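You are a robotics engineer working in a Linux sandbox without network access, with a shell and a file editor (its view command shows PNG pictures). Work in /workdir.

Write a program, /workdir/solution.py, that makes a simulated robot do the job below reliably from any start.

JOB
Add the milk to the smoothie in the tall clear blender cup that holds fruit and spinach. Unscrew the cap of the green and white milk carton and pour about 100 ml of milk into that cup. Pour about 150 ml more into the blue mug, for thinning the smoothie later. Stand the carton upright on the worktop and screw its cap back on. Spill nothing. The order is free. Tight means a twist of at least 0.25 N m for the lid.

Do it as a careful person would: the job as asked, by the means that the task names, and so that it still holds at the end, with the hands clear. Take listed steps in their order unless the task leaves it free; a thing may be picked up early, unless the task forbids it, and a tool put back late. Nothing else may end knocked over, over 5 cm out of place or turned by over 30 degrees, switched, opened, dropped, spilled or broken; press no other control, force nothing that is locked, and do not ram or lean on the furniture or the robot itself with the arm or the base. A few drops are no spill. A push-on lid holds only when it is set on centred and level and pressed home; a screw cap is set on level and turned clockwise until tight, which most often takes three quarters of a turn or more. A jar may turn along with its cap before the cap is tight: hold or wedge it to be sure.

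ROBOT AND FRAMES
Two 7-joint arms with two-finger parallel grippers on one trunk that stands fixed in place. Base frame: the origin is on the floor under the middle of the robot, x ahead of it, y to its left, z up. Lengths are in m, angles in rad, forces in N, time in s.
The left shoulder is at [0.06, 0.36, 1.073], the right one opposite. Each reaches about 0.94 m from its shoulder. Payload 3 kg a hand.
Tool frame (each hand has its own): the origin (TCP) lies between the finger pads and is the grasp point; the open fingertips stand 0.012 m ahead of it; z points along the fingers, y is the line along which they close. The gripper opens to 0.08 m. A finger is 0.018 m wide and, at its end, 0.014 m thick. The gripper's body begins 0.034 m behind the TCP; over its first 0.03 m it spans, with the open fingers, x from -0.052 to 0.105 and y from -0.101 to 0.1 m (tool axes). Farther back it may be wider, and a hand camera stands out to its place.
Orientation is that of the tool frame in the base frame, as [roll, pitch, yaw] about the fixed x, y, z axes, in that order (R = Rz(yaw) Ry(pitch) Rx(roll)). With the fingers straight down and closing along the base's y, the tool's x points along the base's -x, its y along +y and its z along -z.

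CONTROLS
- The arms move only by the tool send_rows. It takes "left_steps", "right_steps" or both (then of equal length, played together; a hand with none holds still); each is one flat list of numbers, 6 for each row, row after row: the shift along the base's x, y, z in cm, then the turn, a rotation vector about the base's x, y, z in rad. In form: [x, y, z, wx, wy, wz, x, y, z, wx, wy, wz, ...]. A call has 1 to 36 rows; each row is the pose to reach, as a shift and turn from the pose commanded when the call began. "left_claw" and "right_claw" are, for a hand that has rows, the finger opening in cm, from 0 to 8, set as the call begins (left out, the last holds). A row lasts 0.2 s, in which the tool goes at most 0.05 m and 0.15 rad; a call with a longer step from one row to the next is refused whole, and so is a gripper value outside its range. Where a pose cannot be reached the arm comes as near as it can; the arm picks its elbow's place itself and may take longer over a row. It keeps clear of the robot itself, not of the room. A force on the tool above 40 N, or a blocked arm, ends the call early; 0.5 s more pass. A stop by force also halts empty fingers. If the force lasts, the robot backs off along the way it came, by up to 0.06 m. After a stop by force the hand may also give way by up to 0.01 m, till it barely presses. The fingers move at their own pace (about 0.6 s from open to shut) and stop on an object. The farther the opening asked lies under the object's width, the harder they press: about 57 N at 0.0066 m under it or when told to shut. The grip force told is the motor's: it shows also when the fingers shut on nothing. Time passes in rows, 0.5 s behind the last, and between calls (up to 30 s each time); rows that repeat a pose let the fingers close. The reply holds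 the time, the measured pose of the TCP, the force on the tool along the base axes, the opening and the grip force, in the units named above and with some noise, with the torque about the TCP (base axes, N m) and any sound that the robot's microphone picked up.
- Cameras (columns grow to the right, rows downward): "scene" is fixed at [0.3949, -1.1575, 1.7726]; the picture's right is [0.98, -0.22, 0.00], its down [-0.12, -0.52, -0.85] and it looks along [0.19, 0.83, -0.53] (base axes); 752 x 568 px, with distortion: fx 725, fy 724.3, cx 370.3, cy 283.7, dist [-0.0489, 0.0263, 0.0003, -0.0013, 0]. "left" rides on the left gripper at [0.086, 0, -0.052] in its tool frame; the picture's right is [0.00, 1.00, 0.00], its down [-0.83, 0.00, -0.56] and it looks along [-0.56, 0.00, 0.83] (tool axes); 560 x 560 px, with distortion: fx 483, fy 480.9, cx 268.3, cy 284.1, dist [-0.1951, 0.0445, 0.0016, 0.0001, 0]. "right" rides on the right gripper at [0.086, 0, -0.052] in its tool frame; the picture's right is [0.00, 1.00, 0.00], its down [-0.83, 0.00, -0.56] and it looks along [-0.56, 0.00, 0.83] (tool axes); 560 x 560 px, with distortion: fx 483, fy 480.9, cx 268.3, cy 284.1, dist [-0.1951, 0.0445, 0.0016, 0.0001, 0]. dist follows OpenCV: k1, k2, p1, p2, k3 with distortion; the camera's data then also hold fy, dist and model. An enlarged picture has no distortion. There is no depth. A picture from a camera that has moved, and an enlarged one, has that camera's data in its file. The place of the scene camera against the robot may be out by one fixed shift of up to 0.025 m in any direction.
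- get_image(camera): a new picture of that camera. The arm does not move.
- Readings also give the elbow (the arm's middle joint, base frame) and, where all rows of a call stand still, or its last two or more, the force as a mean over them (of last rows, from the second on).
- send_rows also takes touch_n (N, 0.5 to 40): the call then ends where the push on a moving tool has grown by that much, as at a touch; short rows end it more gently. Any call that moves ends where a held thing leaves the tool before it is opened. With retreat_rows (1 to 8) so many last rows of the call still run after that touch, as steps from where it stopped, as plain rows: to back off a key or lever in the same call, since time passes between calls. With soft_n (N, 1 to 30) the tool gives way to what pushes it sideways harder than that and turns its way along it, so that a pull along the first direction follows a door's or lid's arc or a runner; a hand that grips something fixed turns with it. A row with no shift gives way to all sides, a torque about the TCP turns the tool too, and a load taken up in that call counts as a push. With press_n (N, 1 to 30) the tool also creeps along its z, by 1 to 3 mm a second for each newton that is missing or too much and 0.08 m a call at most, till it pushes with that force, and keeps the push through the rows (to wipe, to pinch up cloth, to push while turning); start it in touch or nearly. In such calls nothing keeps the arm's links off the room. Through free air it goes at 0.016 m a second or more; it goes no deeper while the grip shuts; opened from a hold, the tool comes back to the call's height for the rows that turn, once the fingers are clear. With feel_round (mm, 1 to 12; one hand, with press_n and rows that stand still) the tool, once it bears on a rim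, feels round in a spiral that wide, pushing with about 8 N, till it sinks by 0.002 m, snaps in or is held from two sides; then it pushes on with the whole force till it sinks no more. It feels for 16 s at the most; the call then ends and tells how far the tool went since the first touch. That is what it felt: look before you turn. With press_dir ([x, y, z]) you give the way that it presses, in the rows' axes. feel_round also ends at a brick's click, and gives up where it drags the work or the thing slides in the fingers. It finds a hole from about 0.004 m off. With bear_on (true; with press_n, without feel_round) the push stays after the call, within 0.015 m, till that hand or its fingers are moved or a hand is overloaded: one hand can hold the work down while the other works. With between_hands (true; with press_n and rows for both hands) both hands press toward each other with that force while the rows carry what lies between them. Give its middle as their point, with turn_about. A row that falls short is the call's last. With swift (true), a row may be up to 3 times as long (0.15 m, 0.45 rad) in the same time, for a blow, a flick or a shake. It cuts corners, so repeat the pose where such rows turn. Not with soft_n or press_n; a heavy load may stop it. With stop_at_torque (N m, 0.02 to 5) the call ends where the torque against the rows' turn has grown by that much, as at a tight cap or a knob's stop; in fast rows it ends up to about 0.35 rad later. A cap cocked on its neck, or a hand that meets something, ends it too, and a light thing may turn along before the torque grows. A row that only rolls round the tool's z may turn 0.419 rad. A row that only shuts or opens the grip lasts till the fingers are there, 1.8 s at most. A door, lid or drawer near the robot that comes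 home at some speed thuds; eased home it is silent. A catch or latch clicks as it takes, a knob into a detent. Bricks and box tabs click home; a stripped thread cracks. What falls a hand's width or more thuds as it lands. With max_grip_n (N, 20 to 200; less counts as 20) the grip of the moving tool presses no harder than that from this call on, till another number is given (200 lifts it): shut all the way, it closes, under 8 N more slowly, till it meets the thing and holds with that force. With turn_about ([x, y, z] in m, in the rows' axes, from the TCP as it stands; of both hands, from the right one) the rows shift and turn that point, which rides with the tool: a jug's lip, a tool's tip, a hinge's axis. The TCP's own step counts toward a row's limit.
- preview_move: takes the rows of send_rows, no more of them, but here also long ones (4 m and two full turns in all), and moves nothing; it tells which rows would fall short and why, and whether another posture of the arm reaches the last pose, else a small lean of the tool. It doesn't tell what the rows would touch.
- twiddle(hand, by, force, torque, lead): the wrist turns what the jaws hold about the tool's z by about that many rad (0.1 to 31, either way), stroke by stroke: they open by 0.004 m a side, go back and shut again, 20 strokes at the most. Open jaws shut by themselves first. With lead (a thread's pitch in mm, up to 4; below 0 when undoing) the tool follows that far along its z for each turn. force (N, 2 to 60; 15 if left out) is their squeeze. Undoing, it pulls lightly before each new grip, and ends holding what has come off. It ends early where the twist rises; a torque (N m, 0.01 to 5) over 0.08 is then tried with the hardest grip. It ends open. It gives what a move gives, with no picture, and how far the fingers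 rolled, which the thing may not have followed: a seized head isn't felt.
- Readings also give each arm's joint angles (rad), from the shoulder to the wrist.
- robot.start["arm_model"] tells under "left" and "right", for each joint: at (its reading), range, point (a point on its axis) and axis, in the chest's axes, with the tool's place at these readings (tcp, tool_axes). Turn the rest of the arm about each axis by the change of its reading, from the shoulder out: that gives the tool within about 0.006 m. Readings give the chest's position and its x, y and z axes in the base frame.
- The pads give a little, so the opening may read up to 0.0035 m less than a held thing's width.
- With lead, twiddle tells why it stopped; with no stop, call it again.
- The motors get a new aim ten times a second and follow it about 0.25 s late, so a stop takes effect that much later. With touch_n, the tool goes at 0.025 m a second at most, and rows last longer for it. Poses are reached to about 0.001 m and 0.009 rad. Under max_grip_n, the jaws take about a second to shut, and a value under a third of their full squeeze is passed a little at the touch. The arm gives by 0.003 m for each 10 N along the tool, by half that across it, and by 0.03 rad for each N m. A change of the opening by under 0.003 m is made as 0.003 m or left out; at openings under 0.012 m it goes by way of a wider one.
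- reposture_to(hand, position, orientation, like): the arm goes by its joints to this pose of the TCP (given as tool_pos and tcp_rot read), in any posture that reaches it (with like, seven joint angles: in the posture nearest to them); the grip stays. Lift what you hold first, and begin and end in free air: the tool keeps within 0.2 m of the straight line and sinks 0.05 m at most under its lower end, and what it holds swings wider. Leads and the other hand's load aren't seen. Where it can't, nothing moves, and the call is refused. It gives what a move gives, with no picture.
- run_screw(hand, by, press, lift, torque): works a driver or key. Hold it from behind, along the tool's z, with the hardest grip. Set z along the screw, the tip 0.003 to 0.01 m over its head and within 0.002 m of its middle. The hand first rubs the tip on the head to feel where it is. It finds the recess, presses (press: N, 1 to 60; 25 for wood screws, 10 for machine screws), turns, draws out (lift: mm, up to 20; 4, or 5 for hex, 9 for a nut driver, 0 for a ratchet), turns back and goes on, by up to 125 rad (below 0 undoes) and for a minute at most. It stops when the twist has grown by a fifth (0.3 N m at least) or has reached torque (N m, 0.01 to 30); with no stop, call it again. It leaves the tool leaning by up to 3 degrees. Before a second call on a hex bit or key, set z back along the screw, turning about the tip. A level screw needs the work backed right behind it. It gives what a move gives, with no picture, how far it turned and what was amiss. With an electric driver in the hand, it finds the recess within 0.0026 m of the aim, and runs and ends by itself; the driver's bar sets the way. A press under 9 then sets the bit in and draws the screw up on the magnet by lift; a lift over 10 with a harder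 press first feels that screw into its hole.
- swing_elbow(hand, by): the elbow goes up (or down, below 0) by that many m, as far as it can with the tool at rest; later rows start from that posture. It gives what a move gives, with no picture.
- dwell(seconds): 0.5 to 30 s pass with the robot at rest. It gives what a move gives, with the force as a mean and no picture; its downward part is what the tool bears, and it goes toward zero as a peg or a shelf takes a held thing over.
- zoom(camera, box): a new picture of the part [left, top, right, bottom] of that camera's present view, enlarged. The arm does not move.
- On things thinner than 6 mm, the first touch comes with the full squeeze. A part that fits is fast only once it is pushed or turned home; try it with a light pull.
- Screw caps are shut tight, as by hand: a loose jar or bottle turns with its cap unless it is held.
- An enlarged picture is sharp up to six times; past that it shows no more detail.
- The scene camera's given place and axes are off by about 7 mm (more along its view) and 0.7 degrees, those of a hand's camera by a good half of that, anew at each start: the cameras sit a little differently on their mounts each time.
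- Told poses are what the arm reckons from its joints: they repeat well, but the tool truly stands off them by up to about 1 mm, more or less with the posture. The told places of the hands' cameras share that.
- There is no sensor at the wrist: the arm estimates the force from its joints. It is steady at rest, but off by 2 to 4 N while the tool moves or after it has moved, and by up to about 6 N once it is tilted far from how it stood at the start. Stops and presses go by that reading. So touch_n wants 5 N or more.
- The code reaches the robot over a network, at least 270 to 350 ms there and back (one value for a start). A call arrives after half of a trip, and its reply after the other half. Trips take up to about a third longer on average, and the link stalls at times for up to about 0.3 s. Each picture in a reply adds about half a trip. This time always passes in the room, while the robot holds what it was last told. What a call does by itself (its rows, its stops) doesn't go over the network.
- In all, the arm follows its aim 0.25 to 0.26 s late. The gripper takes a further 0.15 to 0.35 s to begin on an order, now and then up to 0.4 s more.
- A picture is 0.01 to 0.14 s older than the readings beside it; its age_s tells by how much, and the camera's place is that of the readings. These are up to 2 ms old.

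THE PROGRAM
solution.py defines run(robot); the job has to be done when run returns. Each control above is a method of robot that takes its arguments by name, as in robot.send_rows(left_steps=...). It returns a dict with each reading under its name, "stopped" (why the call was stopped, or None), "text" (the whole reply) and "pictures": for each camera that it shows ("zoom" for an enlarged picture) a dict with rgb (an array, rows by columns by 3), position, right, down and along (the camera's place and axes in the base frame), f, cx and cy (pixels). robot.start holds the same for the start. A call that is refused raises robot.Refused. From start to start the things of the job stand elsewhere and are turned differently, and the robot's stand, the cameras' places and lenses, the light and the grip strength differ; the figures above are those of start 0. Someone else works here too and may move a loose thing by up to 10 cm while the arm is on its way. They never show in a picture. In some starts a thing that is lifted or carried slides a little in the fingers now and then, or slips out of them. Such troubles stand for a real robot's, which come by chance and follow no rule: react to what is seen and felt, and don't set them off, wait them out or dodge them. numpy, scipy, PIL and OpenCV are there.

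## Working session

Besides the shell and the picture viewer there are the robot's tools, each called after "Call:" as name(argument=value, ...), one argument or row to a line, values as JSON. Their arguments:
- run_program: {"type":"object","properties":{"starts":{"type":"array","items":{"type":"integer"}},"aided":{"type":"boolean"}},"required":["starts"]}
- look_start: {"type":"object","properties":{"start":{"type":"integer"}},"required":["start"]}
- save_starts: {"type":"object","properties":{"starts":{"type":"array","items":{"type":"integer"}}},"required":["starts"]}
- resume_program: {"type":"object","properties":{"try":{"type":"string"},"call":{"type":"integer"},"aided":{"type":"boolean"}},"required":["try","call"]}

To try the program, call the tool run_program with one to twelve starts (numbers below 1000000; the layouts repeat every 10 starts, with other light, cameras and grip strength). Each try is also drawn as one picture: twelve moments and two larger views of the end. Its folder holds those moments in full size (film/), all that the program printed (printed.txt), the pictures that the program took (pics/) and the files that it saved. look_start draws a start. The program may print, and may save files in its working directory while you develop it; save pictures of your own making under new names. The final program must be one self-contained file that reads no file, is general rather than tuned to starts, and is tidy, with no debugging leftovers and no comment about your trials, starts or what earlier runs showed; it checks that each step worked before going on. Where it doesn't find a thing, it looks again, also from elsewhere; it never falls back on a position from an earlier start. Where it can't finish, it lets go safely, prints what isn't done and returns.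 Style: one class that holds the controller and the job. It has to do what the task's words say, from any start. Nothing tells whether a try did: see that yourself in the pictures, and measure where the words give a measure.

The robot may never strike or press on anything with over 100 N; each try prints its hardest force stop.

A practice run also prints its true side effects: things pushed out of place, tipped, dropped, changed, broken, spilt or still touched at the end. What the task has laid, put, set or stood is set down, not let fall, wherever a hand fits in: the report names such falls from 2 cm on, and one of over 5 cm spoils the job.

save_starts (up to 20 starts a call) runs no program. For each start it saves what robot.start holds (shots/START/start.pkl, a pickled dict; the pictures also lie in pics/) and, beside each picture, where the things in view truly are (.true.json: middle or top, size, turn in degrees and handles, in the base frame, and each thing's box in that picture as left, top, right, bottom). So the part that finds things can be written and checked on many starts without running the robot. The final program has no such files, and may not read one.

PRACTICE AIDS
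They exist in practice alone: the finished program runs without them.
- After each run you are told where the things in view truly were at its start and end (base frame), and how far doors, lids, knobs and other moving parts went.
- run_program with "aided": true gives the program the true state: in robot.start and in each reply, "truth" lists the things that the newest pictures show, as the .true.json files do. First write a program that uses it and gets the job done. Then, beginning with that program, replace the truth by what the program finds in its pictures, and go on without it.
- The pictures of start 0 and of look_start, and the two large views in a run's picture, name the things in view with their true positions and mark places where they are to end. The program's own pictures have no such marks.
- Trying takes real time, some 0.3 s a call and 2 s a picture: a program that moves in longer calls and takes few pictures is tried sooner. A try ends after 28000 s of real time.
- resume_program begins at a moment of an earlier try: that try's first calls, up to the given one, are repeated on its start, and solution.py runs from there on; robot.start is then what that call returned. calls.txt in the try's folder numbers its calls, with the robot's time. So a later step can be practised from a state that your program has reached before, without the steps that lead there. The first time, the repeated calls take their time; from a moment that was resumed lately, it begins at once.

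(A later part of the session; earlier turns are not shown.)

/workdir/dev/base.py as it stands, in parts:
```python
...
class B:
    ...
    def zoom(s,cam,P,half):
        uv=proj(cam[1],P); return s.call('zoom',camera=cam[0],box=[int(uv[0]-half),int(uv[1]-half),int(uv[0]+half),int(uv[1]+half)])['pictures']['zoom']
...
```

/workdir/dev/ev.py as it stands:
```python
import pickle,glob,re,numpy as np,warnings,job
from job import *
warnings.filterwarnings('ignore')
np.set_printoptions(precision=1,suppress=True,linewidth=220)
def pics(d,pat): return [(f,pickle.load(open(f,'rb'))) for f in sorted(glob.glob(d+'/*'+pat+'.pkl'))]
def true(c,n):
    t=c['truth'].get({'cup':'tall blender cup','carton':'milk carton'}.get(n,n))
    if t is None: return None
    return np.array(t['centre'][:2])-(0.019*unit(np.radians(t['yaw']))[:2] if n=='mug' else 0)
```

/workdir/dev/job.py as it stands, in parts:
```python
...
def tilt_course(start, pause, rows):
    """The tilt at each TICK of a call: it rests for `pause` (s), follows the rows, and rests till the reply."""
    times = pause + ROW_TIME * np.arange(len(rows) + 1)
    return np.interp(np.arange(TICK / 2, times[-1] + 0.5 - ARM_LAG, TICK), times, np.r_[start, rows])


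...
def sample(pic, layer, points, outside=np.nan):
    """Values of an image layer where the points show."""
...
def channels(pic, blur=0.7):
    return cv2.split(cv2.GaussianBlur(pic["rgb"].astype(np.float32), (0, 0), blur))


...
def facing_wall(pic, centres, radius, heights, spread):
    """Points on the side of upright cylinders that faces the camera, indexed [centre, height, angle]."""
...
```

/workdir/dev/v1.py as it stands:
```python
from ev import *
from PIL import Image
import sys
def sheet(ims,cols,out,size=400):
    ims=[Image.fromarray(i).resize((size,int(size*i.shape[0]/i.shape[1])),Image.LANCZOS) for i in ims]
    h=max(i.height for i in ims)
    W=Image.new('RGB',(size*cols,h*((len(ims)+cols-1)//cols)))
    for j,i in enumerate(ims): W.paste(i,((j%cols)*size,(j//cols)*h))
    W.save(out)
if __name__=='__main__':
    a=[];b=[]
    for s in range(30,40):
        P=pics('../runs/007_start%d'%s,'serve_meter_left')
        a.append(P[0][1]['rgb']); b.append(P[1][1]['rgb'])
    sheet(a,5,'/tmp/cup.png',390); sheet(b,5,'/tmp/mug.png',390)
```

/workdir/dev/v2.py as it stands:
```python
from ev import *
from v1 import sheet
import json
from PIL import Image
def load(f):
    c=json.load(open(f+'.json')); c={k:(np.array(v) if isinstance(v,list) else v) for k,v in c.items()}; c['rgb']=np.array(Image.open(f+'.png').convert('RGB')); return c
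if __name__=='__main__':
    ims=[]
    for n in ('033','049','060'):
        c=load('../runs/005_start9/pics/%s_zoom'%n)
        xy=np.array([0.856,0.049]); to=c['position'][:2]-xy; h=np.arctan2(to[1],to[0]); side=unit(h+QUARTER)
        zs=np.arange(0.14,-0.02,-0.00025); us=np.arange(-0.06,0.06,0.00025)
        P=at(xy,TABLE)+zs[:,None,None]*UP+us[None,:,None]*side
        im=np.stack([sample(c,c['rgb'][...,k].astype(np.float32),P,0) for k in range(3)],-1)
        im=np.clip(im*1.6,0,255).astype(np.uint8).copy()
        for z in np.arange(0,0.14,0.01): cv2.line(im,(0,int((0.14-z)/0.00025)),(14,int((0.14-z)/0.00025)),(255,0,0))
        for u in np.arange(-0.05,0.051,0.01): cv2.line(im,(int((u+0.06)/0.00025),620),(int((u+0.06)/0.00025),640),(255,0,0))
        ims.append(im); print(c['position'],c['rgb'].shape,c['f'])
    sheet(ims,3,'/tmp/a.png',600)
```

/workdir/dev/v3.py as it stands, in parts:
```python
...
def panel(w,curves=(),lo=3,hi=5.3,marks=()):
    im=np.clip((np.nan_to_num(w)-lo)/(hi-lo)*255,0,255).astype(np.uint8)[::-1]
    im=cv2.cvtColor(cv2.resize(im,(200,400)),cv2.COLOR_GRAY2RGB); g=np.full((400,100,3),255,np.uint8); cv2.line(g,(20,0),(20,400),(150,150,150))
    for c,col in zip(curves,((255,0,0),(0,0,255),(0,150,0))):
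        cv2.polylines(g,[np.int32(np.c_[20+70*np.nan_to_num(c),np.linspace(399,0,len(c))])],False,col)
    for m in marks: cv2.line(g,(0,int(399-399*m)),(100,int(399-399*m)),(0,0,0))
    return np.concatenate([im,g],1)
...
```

```bash
cd /workdir/dev; cat > scales.py <<'E'
import glob,cv2,numpy as np,sys
from v1 import sheet
ims=[]
for f in sorted(glob.glob('../runs/%s*/scale_*.png'%sys.argv[1])):
    im=cv2.imread(f)[...,::-1]; im=np.ascontiguousarray(im[60:420]); cv2.putText(im,f.split('start')[1].replace('/scale_',' ')[:-4],(5,50),0,1.8,(255,0,0),4); ims.append(im)
sheet(ims,8,'/tmp/s.png',220)
E
python3 scales.py 008; cat > tips.py <<'E'
import pickle,glob,sys,numpy as np
for d in sorted(glob.glob('../runs/%s*/tips.pk'%sys.argv[1])):
    T=pickle.load(open(d,'rb'))
    for n in('cup','mug'):
        print(d.split('start')[1][:-8],n,' '.join('%.1f:%.0f%s'%(np.degrees(t['end']-t['zero']),t['served'],'/%.0f'%t['seen'] if t.get('seen') is not None else '') for t in T if t['name']==n))
    print('   pause',np.round([t['pause'] or 0 for t in T][1:8],2))
E
python3 tips.py 008
```

```text
40 cup 72.1:5/8 75.0:5/8 77.0:4/8 78.4:5/8 79.6:5/8 80.3:5/19 80.6:7/26 81.1:19/41 81.3:52/82 81.7:69/69 82.2:82/84 71.5:100/216
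40 mug 83.0:4 83.2:19 83.7:31 83.9:43 84.4:55 84.7:67 84.9:79 85.6:90 85.7:103 86.3:115 86.6:128 86.9:140 76.2:149
   pause [1.05 1.15 1.05 1.15 1.05 1.15 1.05]
41 cup 72.2:5/7 74.8:5/6 77.4:5/204 77.3:15/204 77.3:53/204 66.7:103/206
41 mug 78.5:6 78.6:22 78.6:32 79.4:42 79.7:55 80.0:66 80.0:76 81.0:86 80.6:100 81.4:108 81.8:121 82.0:133 82.0:143 82.8:151 72.0:171
   pause [1.15 1.05 1.25 1.15 1.05 2.65 1.15]
42 cup 71.7:4/8 74.9:5/8 76.9:4/8 78.4:5/8 79.2:5/8 80.5:5/204 80.5:14/204 80.6:43/201 81.2:86/206 70.5:120/204
42 mug 82.3:7 82.0:24 82.7:35 83.1:49 83.3:62 83.6:74 84.1:85 84.5:97 84.5:109 85.7:120 74.3:135
   pause [1.35 1.25 1.15 1.15 1.25 1.25 1.25]
43 cup 71.8:4/7 75.0:5/7 76.7:4/6 78.2:4/7 79.0:4/7 80.3:5/6 81.1:6/7 81.5:6/204 81.6:12/204 82.3:30/204 82.3:67/205 72.0:100/205
43 mug 82.9:3 83.4:16 83.7:29 83.9:41 84.3:50 84.7:62 85.2:74 85.3:87 85.4:97 86.4:107 86.4:119 86.4:129 87.4:139 76.3:150
   pause [1.05 1.05 0.95 1.05 1.05 0.95 0.95]
44 cup 72.2:5/5 74.7:5/5 77.0:4/5 78.5:5/5 79.5:5/5 80.7:5/5 81.0:6/5 81.8:5/5 82.9:6/204 82.8:15/204 83.0:37/206 83.5:70/201 72.8:93/206
44 mug 84.0:4 84.0:17 84.9:27 84.9:42 85.2:53 85.5:63 86.1:74 86.4:87 86.8:98 87.1:110 87.5:122 87.9:134 88.2:145 77.4:159
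   pause [1.35 1.15 1.15 1.15 1.15 1.15 1.15]
45 cup 71.7:4/6 74.6:5/7 77.0:5/6 78.3:5/6 79.7:5/7 80.1:5/205 80.1:12/212 80.8:32/213 80.8:71/212 81.4:103/212 70.3:170
45 mug 
   pause [1.15 0.95 1.05 1.05 1.15 1.05 0.95]
47 cup 71.9:5/7 74.9:5/7 76.9:5/7 78.5:5/7 79.7:5/7 80.5:5/215 80.5:14/216 80.5:39/209 70.6:85/204
47 mug 82.2:7 82.1:27 82.5:40 82.5:51 83.4:62 83.2:75 84.0:85 84.4:99 84.6:113 85.1:124 85.6:137 85.9:150 86.3:162 75.5:174
   pause [1.15 1.35 1.15 1.35 1.15 1.35 1.45]
48 cup 72.5:5/5 74.8:5/5 77.4:5/5 78.5:5/5 79.6:5/5 80.5:5/5 81.3:5/212 81.2:13/199 81.7:33/198 82.0:72/198 82.5:102/204 71.5:161/198
48 mug 83.3:6 83.5:24 83.4:36 84.2:46 84.2:59 84.9:69 85.0:83 85.5:93 85.7:106 86.3:117 75.3:134
   pause [1.15 1.15 1.15 1.35 1.25 1.15 1.15]
49 cup 71.7:4/8 74.9:5/8 76.7:4/8 78.4:5/8 79.2:5/8 80.1:5/8 81.1:5/8 81.6:6/8 82.5:6/8 83.3:7/156 83.3:19/204 83.7:42/151 84.2:83/204 73.0:103/204
49 mug 85.0:6 85.0:23 85.2:34 85.7:45 86.2:56 86.2:69 86.7:78 87.0:89 87.5:101 87.8:113 88.4:125 88.6:139 77.4:149
   pause [1.15 1.05 1.15 1.15 1.15 1.25 1.15]
```

View /tmp/s.png

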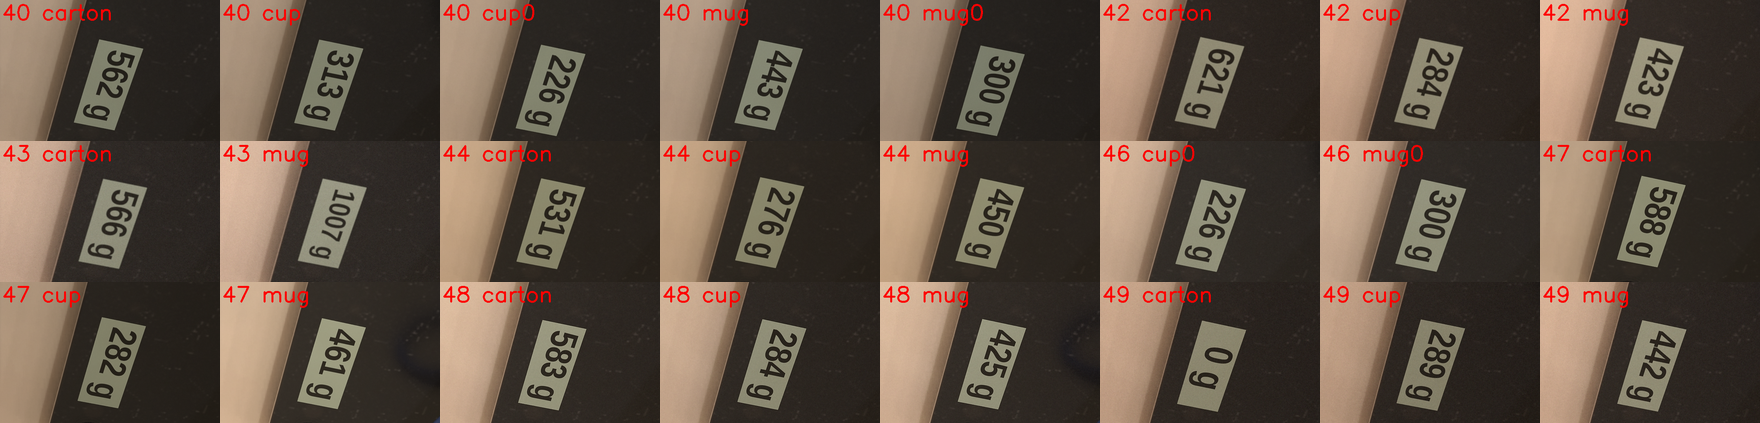

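```bash
cd /workdir/dev; cat > v9.py <<'E'
from v1 import *
def series(run,name):
    d='../runs/'+run; T=[t for t in pickle.load(open(d+'/tips.pk','rb')) if t['name']==name]
    g=lambda n: [pickle.load(open(f,'rb')) for f in glob.glob(d+'/%03d_*zoom.pkl'%n)]
    P=[g(T[0]['n']-1)[0]]+[x for t in T for x in g(t['n']+1)]
    return T,P
if __name__=='__main__':
    ims=[]
    for s in (40,44,48):
        T,P=series('008_start%d'%s,'cup'); ims+=[np.clip(1.4*p['rgb'][::-1,::-1][:,70:490],0,255).astype(np.uint8) for p in P[-7:]]
    sheet(ims,7,'/tmp/a.png',280)
E
python3 v9.py
```

```text
(no output)
```

View /tmp/a.png

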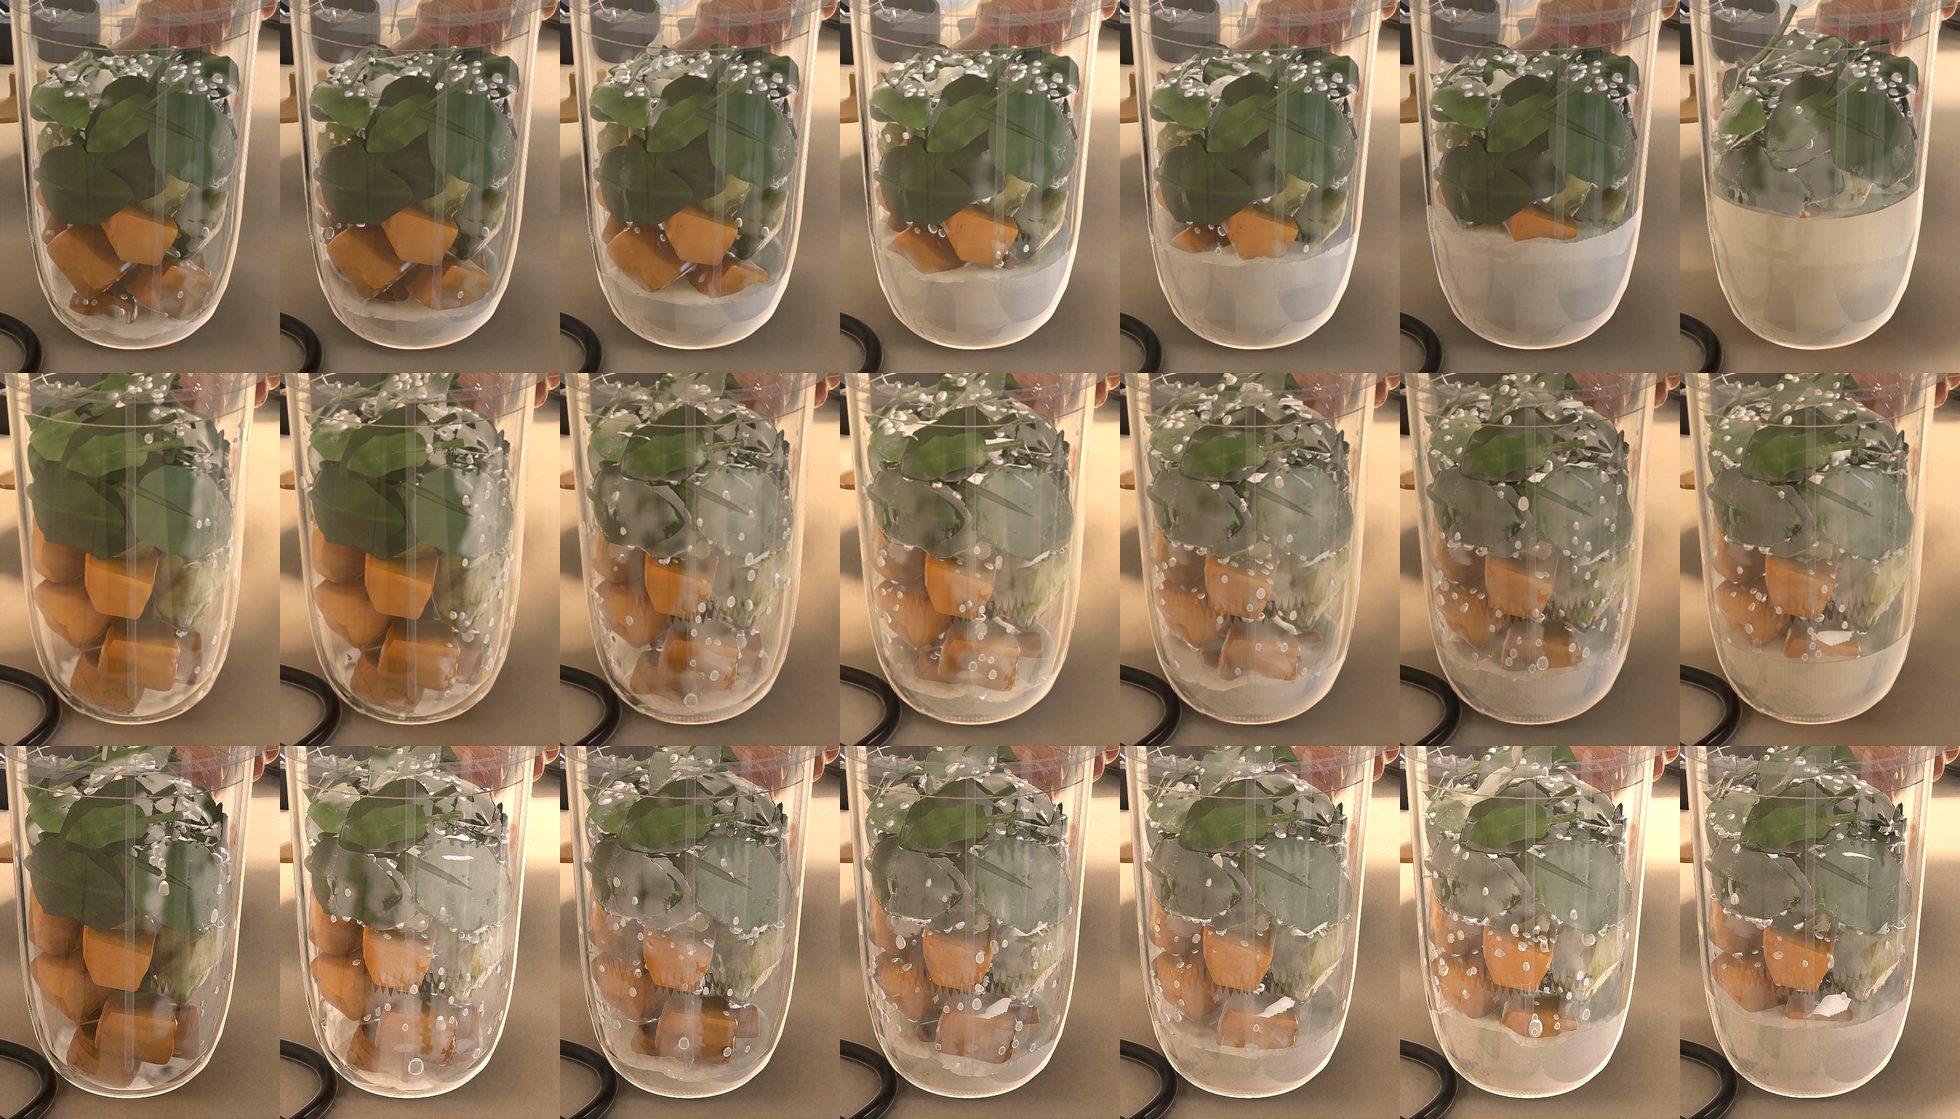

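```bash
cd /workdir/dev; cat > cupdata.py <<'E'
from v9 import *
H=np.arange(0.004,0.09,0.0005); A=np.linspace(-1.0,1.0,73)
def unwrap(p):
    W=facing_wall(p,at(p['place']['cup'],0),np.interp(H,*CUP_WALL),TABLE+H,A)
    return np.stack([sample(p,c,W,0) for c in channels(p)],-1)
if __name__=='__main__':
    D={}
    for d in sorted(glob.glob('../runs/0*/tips.pk')):
        r=d.split('/')[2]; T,P=series(r,'cup'); D[r]=(T,[unwrap(p) for p in P],[p['age_s'] for p in P])
    pickle.dump(D,open('cup.pk','wb'))
    ims=[]
    for r in list(D)[:9]:
        ims+=[np.clip(1.3*w[::-1],0,255).astype(np.uint8) for w in D[r][1][-6:]]
    sheet(ims,18,'/tmp/a.png',108)
E
python3 cupdata.py
```

```text
(no output)
```

View /tmp/a.png

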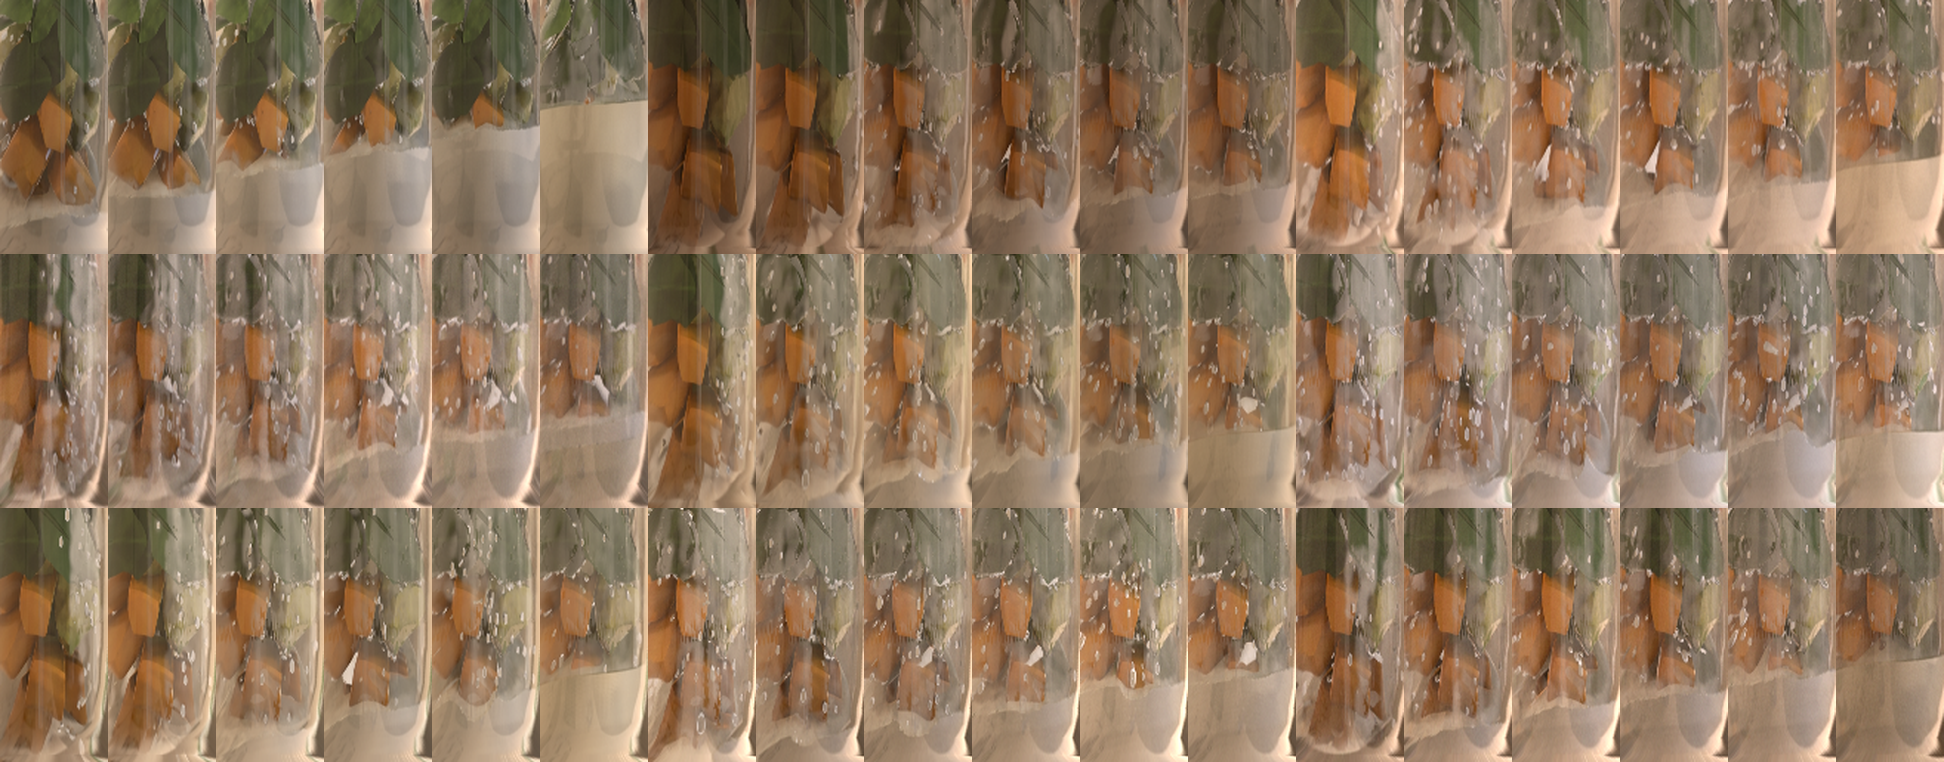

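```bash
cd /workdir/dev; cat > fitm.py <<'E'
from cupdata import *
D=pickle.load(open('cup.pk','rb'))
W={'008_start40':(87,143,562),'008_start42':(58,123,621),'008_start43':(None,141,566),'008_start44':(50,150,531),'008_start47':(56,161,588),'008_start48':(58,125,583),'008_start49':(63,142,None)}
def tips(r): return pickle.load(open('../runs/%s/tips.pk'%r,'rb'))
def course(t):
    rolls=np.array(t['rolls']); rolls=rolls+(t['end']-rolls[-1])*np.arange(1,len(rolls)+1)/len(rolls)
    pause=max(0,t['t']-t['then']-0.25-0.2*len(rolls)); return tilt_course(t['start'],pause,rolls)-t['zero']
def kept(tilt,w=0.068,h=0.216,lip=0.009,top=0.233):
    b=top-(np.arange(40)+.5)/40*h; return 1e6*w*h*np.clip(w/2-lip+b/np.tan(tilt)[...,None],0,w).mean(-1)
def sim(T,V,g=16,p=1.7,**geo):
    out=[]; V0=V
    for t in T:
        for k in kept(course(t),**geo): V-=TICK*g*(max(V-k,0)/84)**p
        out.append(V0-V)
    return np.array(out)
def hue_level(w,thr=0.07):
    hue=cv2.GaussianBlur(np.log((w[...,0]+5)/(w[...,1]+5)),(0,0),1.0)[:,4:-12]
    ref=np.percentile(hue[2:14],30); ev=np.percentile(abs(hue-ref),88,axis=1)
    i=np.argmin(np.cumsum(np.clip(ev-thr,-0.03,0.03))); return H[i],ev
if __name__=='__main__':
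    from v3 import panel
    ims=[]
    for r in D:
        print(r,np.round([1e3*hue_level(w)[0] for w in D[r][1]]),W.get(r))
        for w in D[r][1][-4:]:
            z,ev=hue_level(w); ims.append(panel(np.log((w[...,0]+5)/(w[...,1]+5)),[ev*4],-0.1,0.5,[(z-H[0])/(H[-1]-H[0])]))
    sheet(ims,12,'/tmp/a.png',160)
E
python3 fitm.py
```

```text
008_start40 [ 9.  9.  9.  9.  9. 10. 14. 20. 26. 33. 38. 47. 65.] (87, 143, 562)
008_start41 [ 8.  8.  7. 12. 21. 24. 27.] None
008_start42 [10. 10.  9. 10. 10. 10. 18. 22. 25. 30. 35.] (58, 123, 621)
008_start43 [ 9.  9.  9.  9.  9.  9.  9. 11. 14. 20. 24. 30. 35.] (None, 141, 566)
008_start44 [ 7.  7.  7.  7.  7.  7.  7.  7.  7. 11. 17. 22. 27. 31.] (50, 150, 531)
008_start45 [ 9.  9.  9.  9.  9.  9. 13. 16. 19. 23. 30. 30.] None
008_start47 [ 8.  8.  8.  8.  8.  9. 18. 23. 25. 34.] (56, 161, 588)
008_start48 [ 7.  7.  7.  7.  7.  7.  4.  8. 17. 20. 24. 29. 34.] (58, 125, 583)
008_start49 [11. 11. 11. 11. 11. 11. 11. 11. 11. 11. 19. 24. 30. 34. 37.] (63, 142, None)
```

View /tmp/a.png

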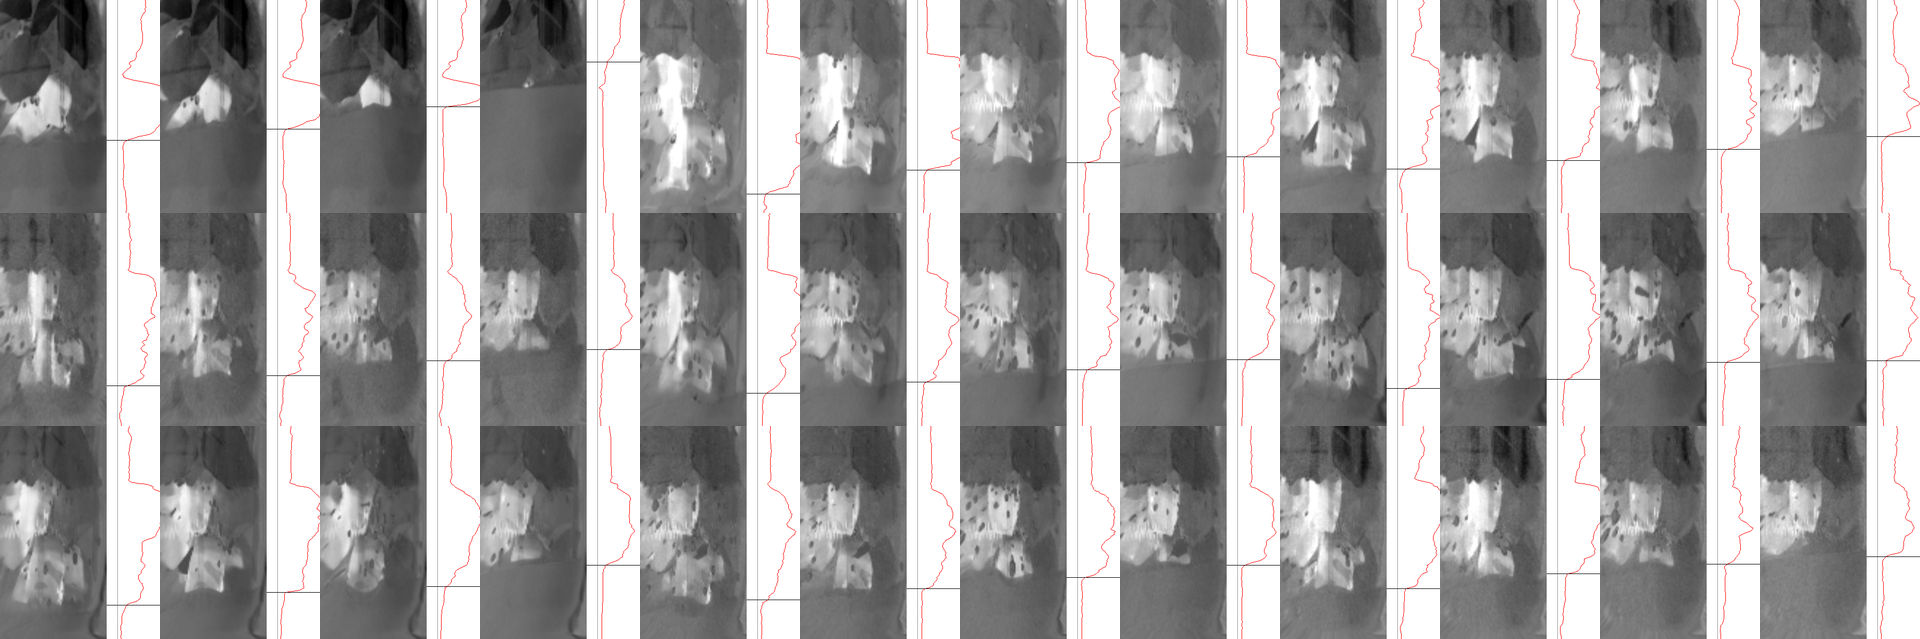

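```bash
cd /workdir/dev; cat > fit2.py <<'E'
from fitm import *
R=[r for r in D]; TT={r:tips(r) for r in R}
LV={r:np.array([hue_level(w)[0] for w in D[r][1][1:]]) for r in R}
C={r:[course(t) for t in TT[r]] for r in R}
def sim2(r,V,g,p,geo,gl=0):
    out=[];q=[]; V0=V
    for c in C[r]:
        for k in kept(c,**geo): Q=g*(max(V-k,0)/84)**p; V-=TICK*Q
        out.append(V0-V); q.append(Q)
    return np.array(out),np.array(q)
def res(x,show=False):
    g,p,w,lip,lag,a,b,tare=x[:8]; o=[(w-0.068)/0.003,(lip-0.009)/0.003,(tare-36)/8]
    for r,V in zip(R,x[8:]):
        T=TT[r]; nc=sum(t['name']=='cup' for t in T); P,Q=sim2(r,V,g,p,dict(w=w,lip=lip)); lv=LV[r]*1e3; seen=a+b*(lv-35); pr=(P-lag*Q)[:len(lv)]
        e=np.where(lv>13,pr-seen,np.maximum(pr-15,0))
        if r!='008_start40': o+=list(e/3)
        cup,mug,car=W.get(r,(None,)*3); m=(P[nc-1],P[-1]-P[nc-1],V-P[-1]+tare)
        for u,v,s in zip((cup,mug,car),m,(1.5,2,8)):
            if u: o.append((v-u)/s)
        if show: print(r,'V0 %.0f'%V,np.round(m),W.get(r),' '.join('%.0f:%.0f(%.0f)'%z for z in zip(lv[-7:],P[:len(lv)][-7:],Q[:len(lv)][-7:])))
    return np.array(o)
x0=np.r_[16,1.7,0.068,0.009,0.3,58,2.2,36,[750,850,760,735,690,760,760,730,680]]
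f=least_squares(res,x0,loss='soft_l1',x_scale=np.r_[1,.1,.001,.001,.1,1,.1,5,[5]*len(R)]); np.set_printoptions(precision=4); print(f.x[:8],np.sqrt(np.mean(f.fun**2))); res(f.x,True)
E
python3 fit2.py
```

```text
[15.5698  1.2423  0.0657  0.0045 -0.2217 59.6304  2.0825 34.9117] 0.5162388780478758
008_start40 V0 766 [ 87. 143. 571.] (87, 143, 562) 14:15(8) 20:26(7) 26:37(8) 33:48(7) 38:59(8) 47:71(9) 65:87(0)
008_start41 V0 836 [ 41. 136. 694.] None 8:0(1) 7:4(4) 12:15(9) 21:28(6) 24:37(5) 27:41(0)
008_start42 V0 767 [ 59. 123. 620.] (58, 123, 621) 10:1(3) 10:5(4) 18:14(9) 22:28(7) 25:38(5) 30:47(8) 35:59(0)
008_start43 V0 729 [ 58. 140. 565.] (None, 141, 566) 9:1(4) 11:7(7) 14:16(8) 20:26(6) 24:36(9) 30:47(7) 35:58(0)
008_start44 V0 688 [ 49. 149. 524.] (50, 150, 531) 7:0(1) 7:2(4) 11:11(9) 17:23(6) 22:32(6) 27:41(7) 31:49(0)
008_start45 V0 758 [ 50.   0. 742.] None 9:3(5) 13:11(6) 16:18(4) 19:25(7) 23:34(5) 30:43(8) 30:50(0)
008_start47 V0 772 [ 56. 162. 589.] (56, 161, 588) 8:0(0) 8:1(3) 9:8(7) 18:19(9) 23:33(6) 25:43(4) 34:56(0)
008_start48 V0 730 [ 56. 125. 584.] (58, 125, 583) 4:3(4) 8:10(8) 17:20(5) 20:28(7) 24:38(6) 29:48(8) 34:56(0)
008_start49 V0 688 [ 64. 141. 518.] (63, 142, None) 11:2(3) 11:8(7) 19:20(10) 24:34(7) 30:44(7) 34:56(8) 37:64(0)
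```

```bash
cd /workdir/dev; cat > v10.py <<'E'
from v9 import *
ims=[]
for s in (40,42,44,48):
    T,P=series('008_start%d'%s,'mug'); idx=[0,3,6,8,len(P)-2,len(P)-1]; ims+=[np.clip(1.7*P[i]['rgb'][::-1,::-1],0,255).astype(np.uint8) for i in idx]
sheet(ims,6,'/tmp/a.png',325)
E
python3 v10.py
```

```text
(no output)
```

View /tmp/a.png

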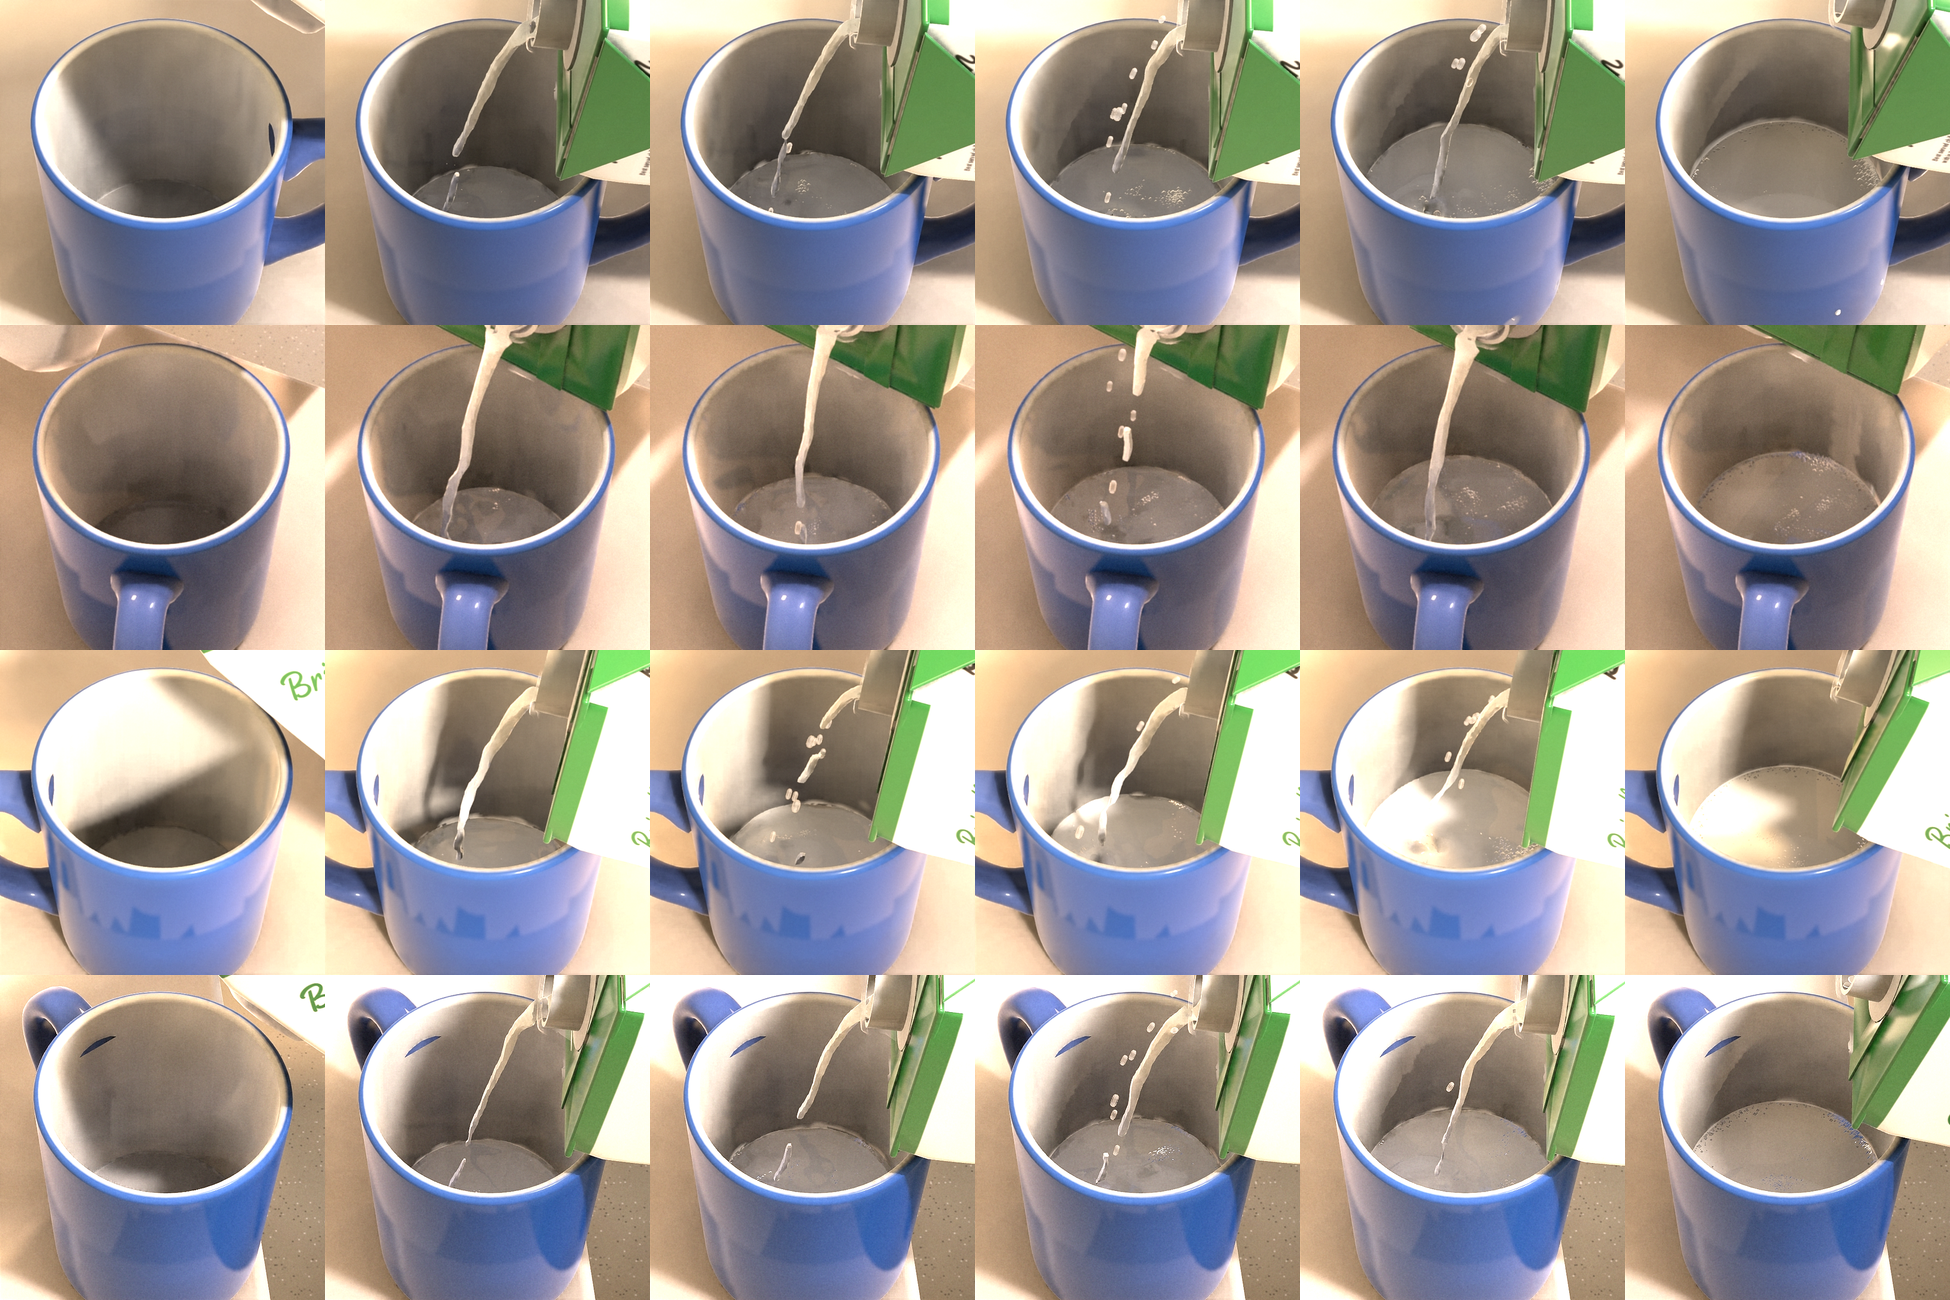

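```bash
cd /workdir/dev; cat > mugl.py <<'E'
from fitm import *
from v3 import panel
def mug_level(pic,xy,dbg=False):
    heights=np.arange(0.002,0.08,0.0004)
    wall=facing_wall(pic,at(xy,0),MUG_INNER_R,TABLE+heights,np.pi+np.linspace(-0.7,0.7,57))
    ray=pic['position']-wall; through=wall+ray*(MUG_RIM-wall[...,2:])/ray[...,2:]
    light=sample(pic,np.log(channels(pic,1.0)[2]+10),wall)
    light[np.linalg.norm(through[...,:2]-xy,axis=-1)>MUG_INNER_R-0.002]=np.nan
    light=light; n=3
    d=np.nan_to_num(light[:-2*n]-light[2*n:]); 
    from scipy.ndimage import uniform_filter1d
    steps=np.clip(d,-0.1,0.15).mean(1); steps=np.pad(steps-uniform_filter1d(steps,31),n)
    i=np.argmax(steps)
    return (heights[i],steps[i],light,steps) if dbg else (heights[i],steps[i])
if __name__=='__main__':
    V0=dict(zip(D,[766,836,767,729,688,758,772,730,688])); ims=[]; A_=[]
    for r in D:
        TT=tips(r)
        if TT[-1]['name']!='mug': continue
        T,P=series(r,'mug'); nc=len(TT)-len(T); S=sim(TT,V0[r],15.57,1.242,w=0.0657,lip=0.0045); S=np.r_[0,S[nc:]-S[nc-1]]
        L=[mug_level(p,p['place']['mug'],True) for p in P]
        print(r[-2:],' '.join('%.0f:%.1f(%.0f)'%(s,1e3*l[0],100*l[1]) for s,l in zip(S,L))); A_+=[(s,1e3*l[0],l[1],k==len(S)-1) for k,(s,l) in enumerate(zip(S,L))]
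        for k in(0,4,8,-1): ims.append(panel(L[k][2]-np.nanmedian(L[k][2]),[L[k][3]*6],-0.6,0.6))
    sheet(ims,12,'/tmp/a.png',160); A_=np.array(A_); g=A_[:,0]>20
    for m in(g&(A_[:,3]==0),A_[:,3]==1):
        c=np.polyfit(A_[m,1],A_[m,0],1); print(c,np.std(np.polyval(c,A_[m,1])-A_[m,0]))
E
python3 mugl.py
```

```text
40 0:6.0(1) 4:10.8(7) 18:12.8(10) 29:15.2(11) 41:19.6(11) 53:21.2(10) 64:24.4(10) 76:27.6(8) 86:30.8(10) 98:34.0(10) 110:36.0(11) 122:40.0(9) 134:43.2(10) 143:46.4(12)
41 0:6.0(6) 4:6.0(4) 14:12.8(9) 21:14.0(9) 28:16.8(8) 37:18.4(10) 45:21.6(9) 53:24.4(10) 61:26.4(9) 71:29.6(9) 78:31.6(10) 90:34.0(9) 100:36.4(10) 109:38.8(10) 118:41.2(9) 135:46.8(12)
42 0:6.8(5) 5:10.8(7) 19:13.6(10) 29:15.6(10) 42:19.6(8) 54:21.6(8) 65:24.8(10) 76:27.6(9) 88:31.2(11) 100:33.2(9) 110:38.0(10) 123:40.0(11)
43 0:5.2(6) 3:9.2(6) 14:11.2(5) 25:14.8(5) 36:16.8(10) 45:20.0(8) 56:22.8(9) 67:26.0(9) 79:29.2(10) 90:30.8(9) 99:33.6(8) 110:37.2(11) 120:39.2(11) 130:41.6(10) 140:45.2(11)
44 0:4.4(7) 3:11.6(10) 14:11.2(6) 23:14.4(9) 37:18.0(11) 47:20.4(8) 57:22.8(13) 68:25.2(9) 79:28.0(10) 90:30.4(9) 101:32.8(7) 113:38.0(10) 125:40.8(9) 136:44.0(10) 149:47.2(10)
47 0:3.2(1) 5:11.6(8) 21:13.2(10) 34:16.8(10) 44:18.8(9) 54:22.0(9) 67:26.4(10) 77:28.0(9) 90:32.0(11) 102:34.8(9) 114:38.8(10) 126:41.2(10) 138:43.6(9) 150:47.2(9) 162:50.4(12)
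48 0:4.4(2) 4:9.6(7) 19:12.4(9) 31:14.8(11) 40:17.6(11) 52:21.6(9) 62:22.4(7) 75:26.8(10) 85:29.6(7) 97:32.8(10) 108:35.6(10) 125:40.4(12)
49 0:3.2(3) 5:11.6(7) 19:13.2(10) 30:16.4(10) 41:19.2(11) 52:21.2(10) 63:26.0(10) 73:28.8(8) 84:30.4(9) 95:33.6(10) 106:36.8(10) 118:38.4(10) 131:42.8(6) 141:45.6(12)
[  3.8 -29.9] 3.8660975663610784
[  3.4 -14.1] 4.030629644770815
```

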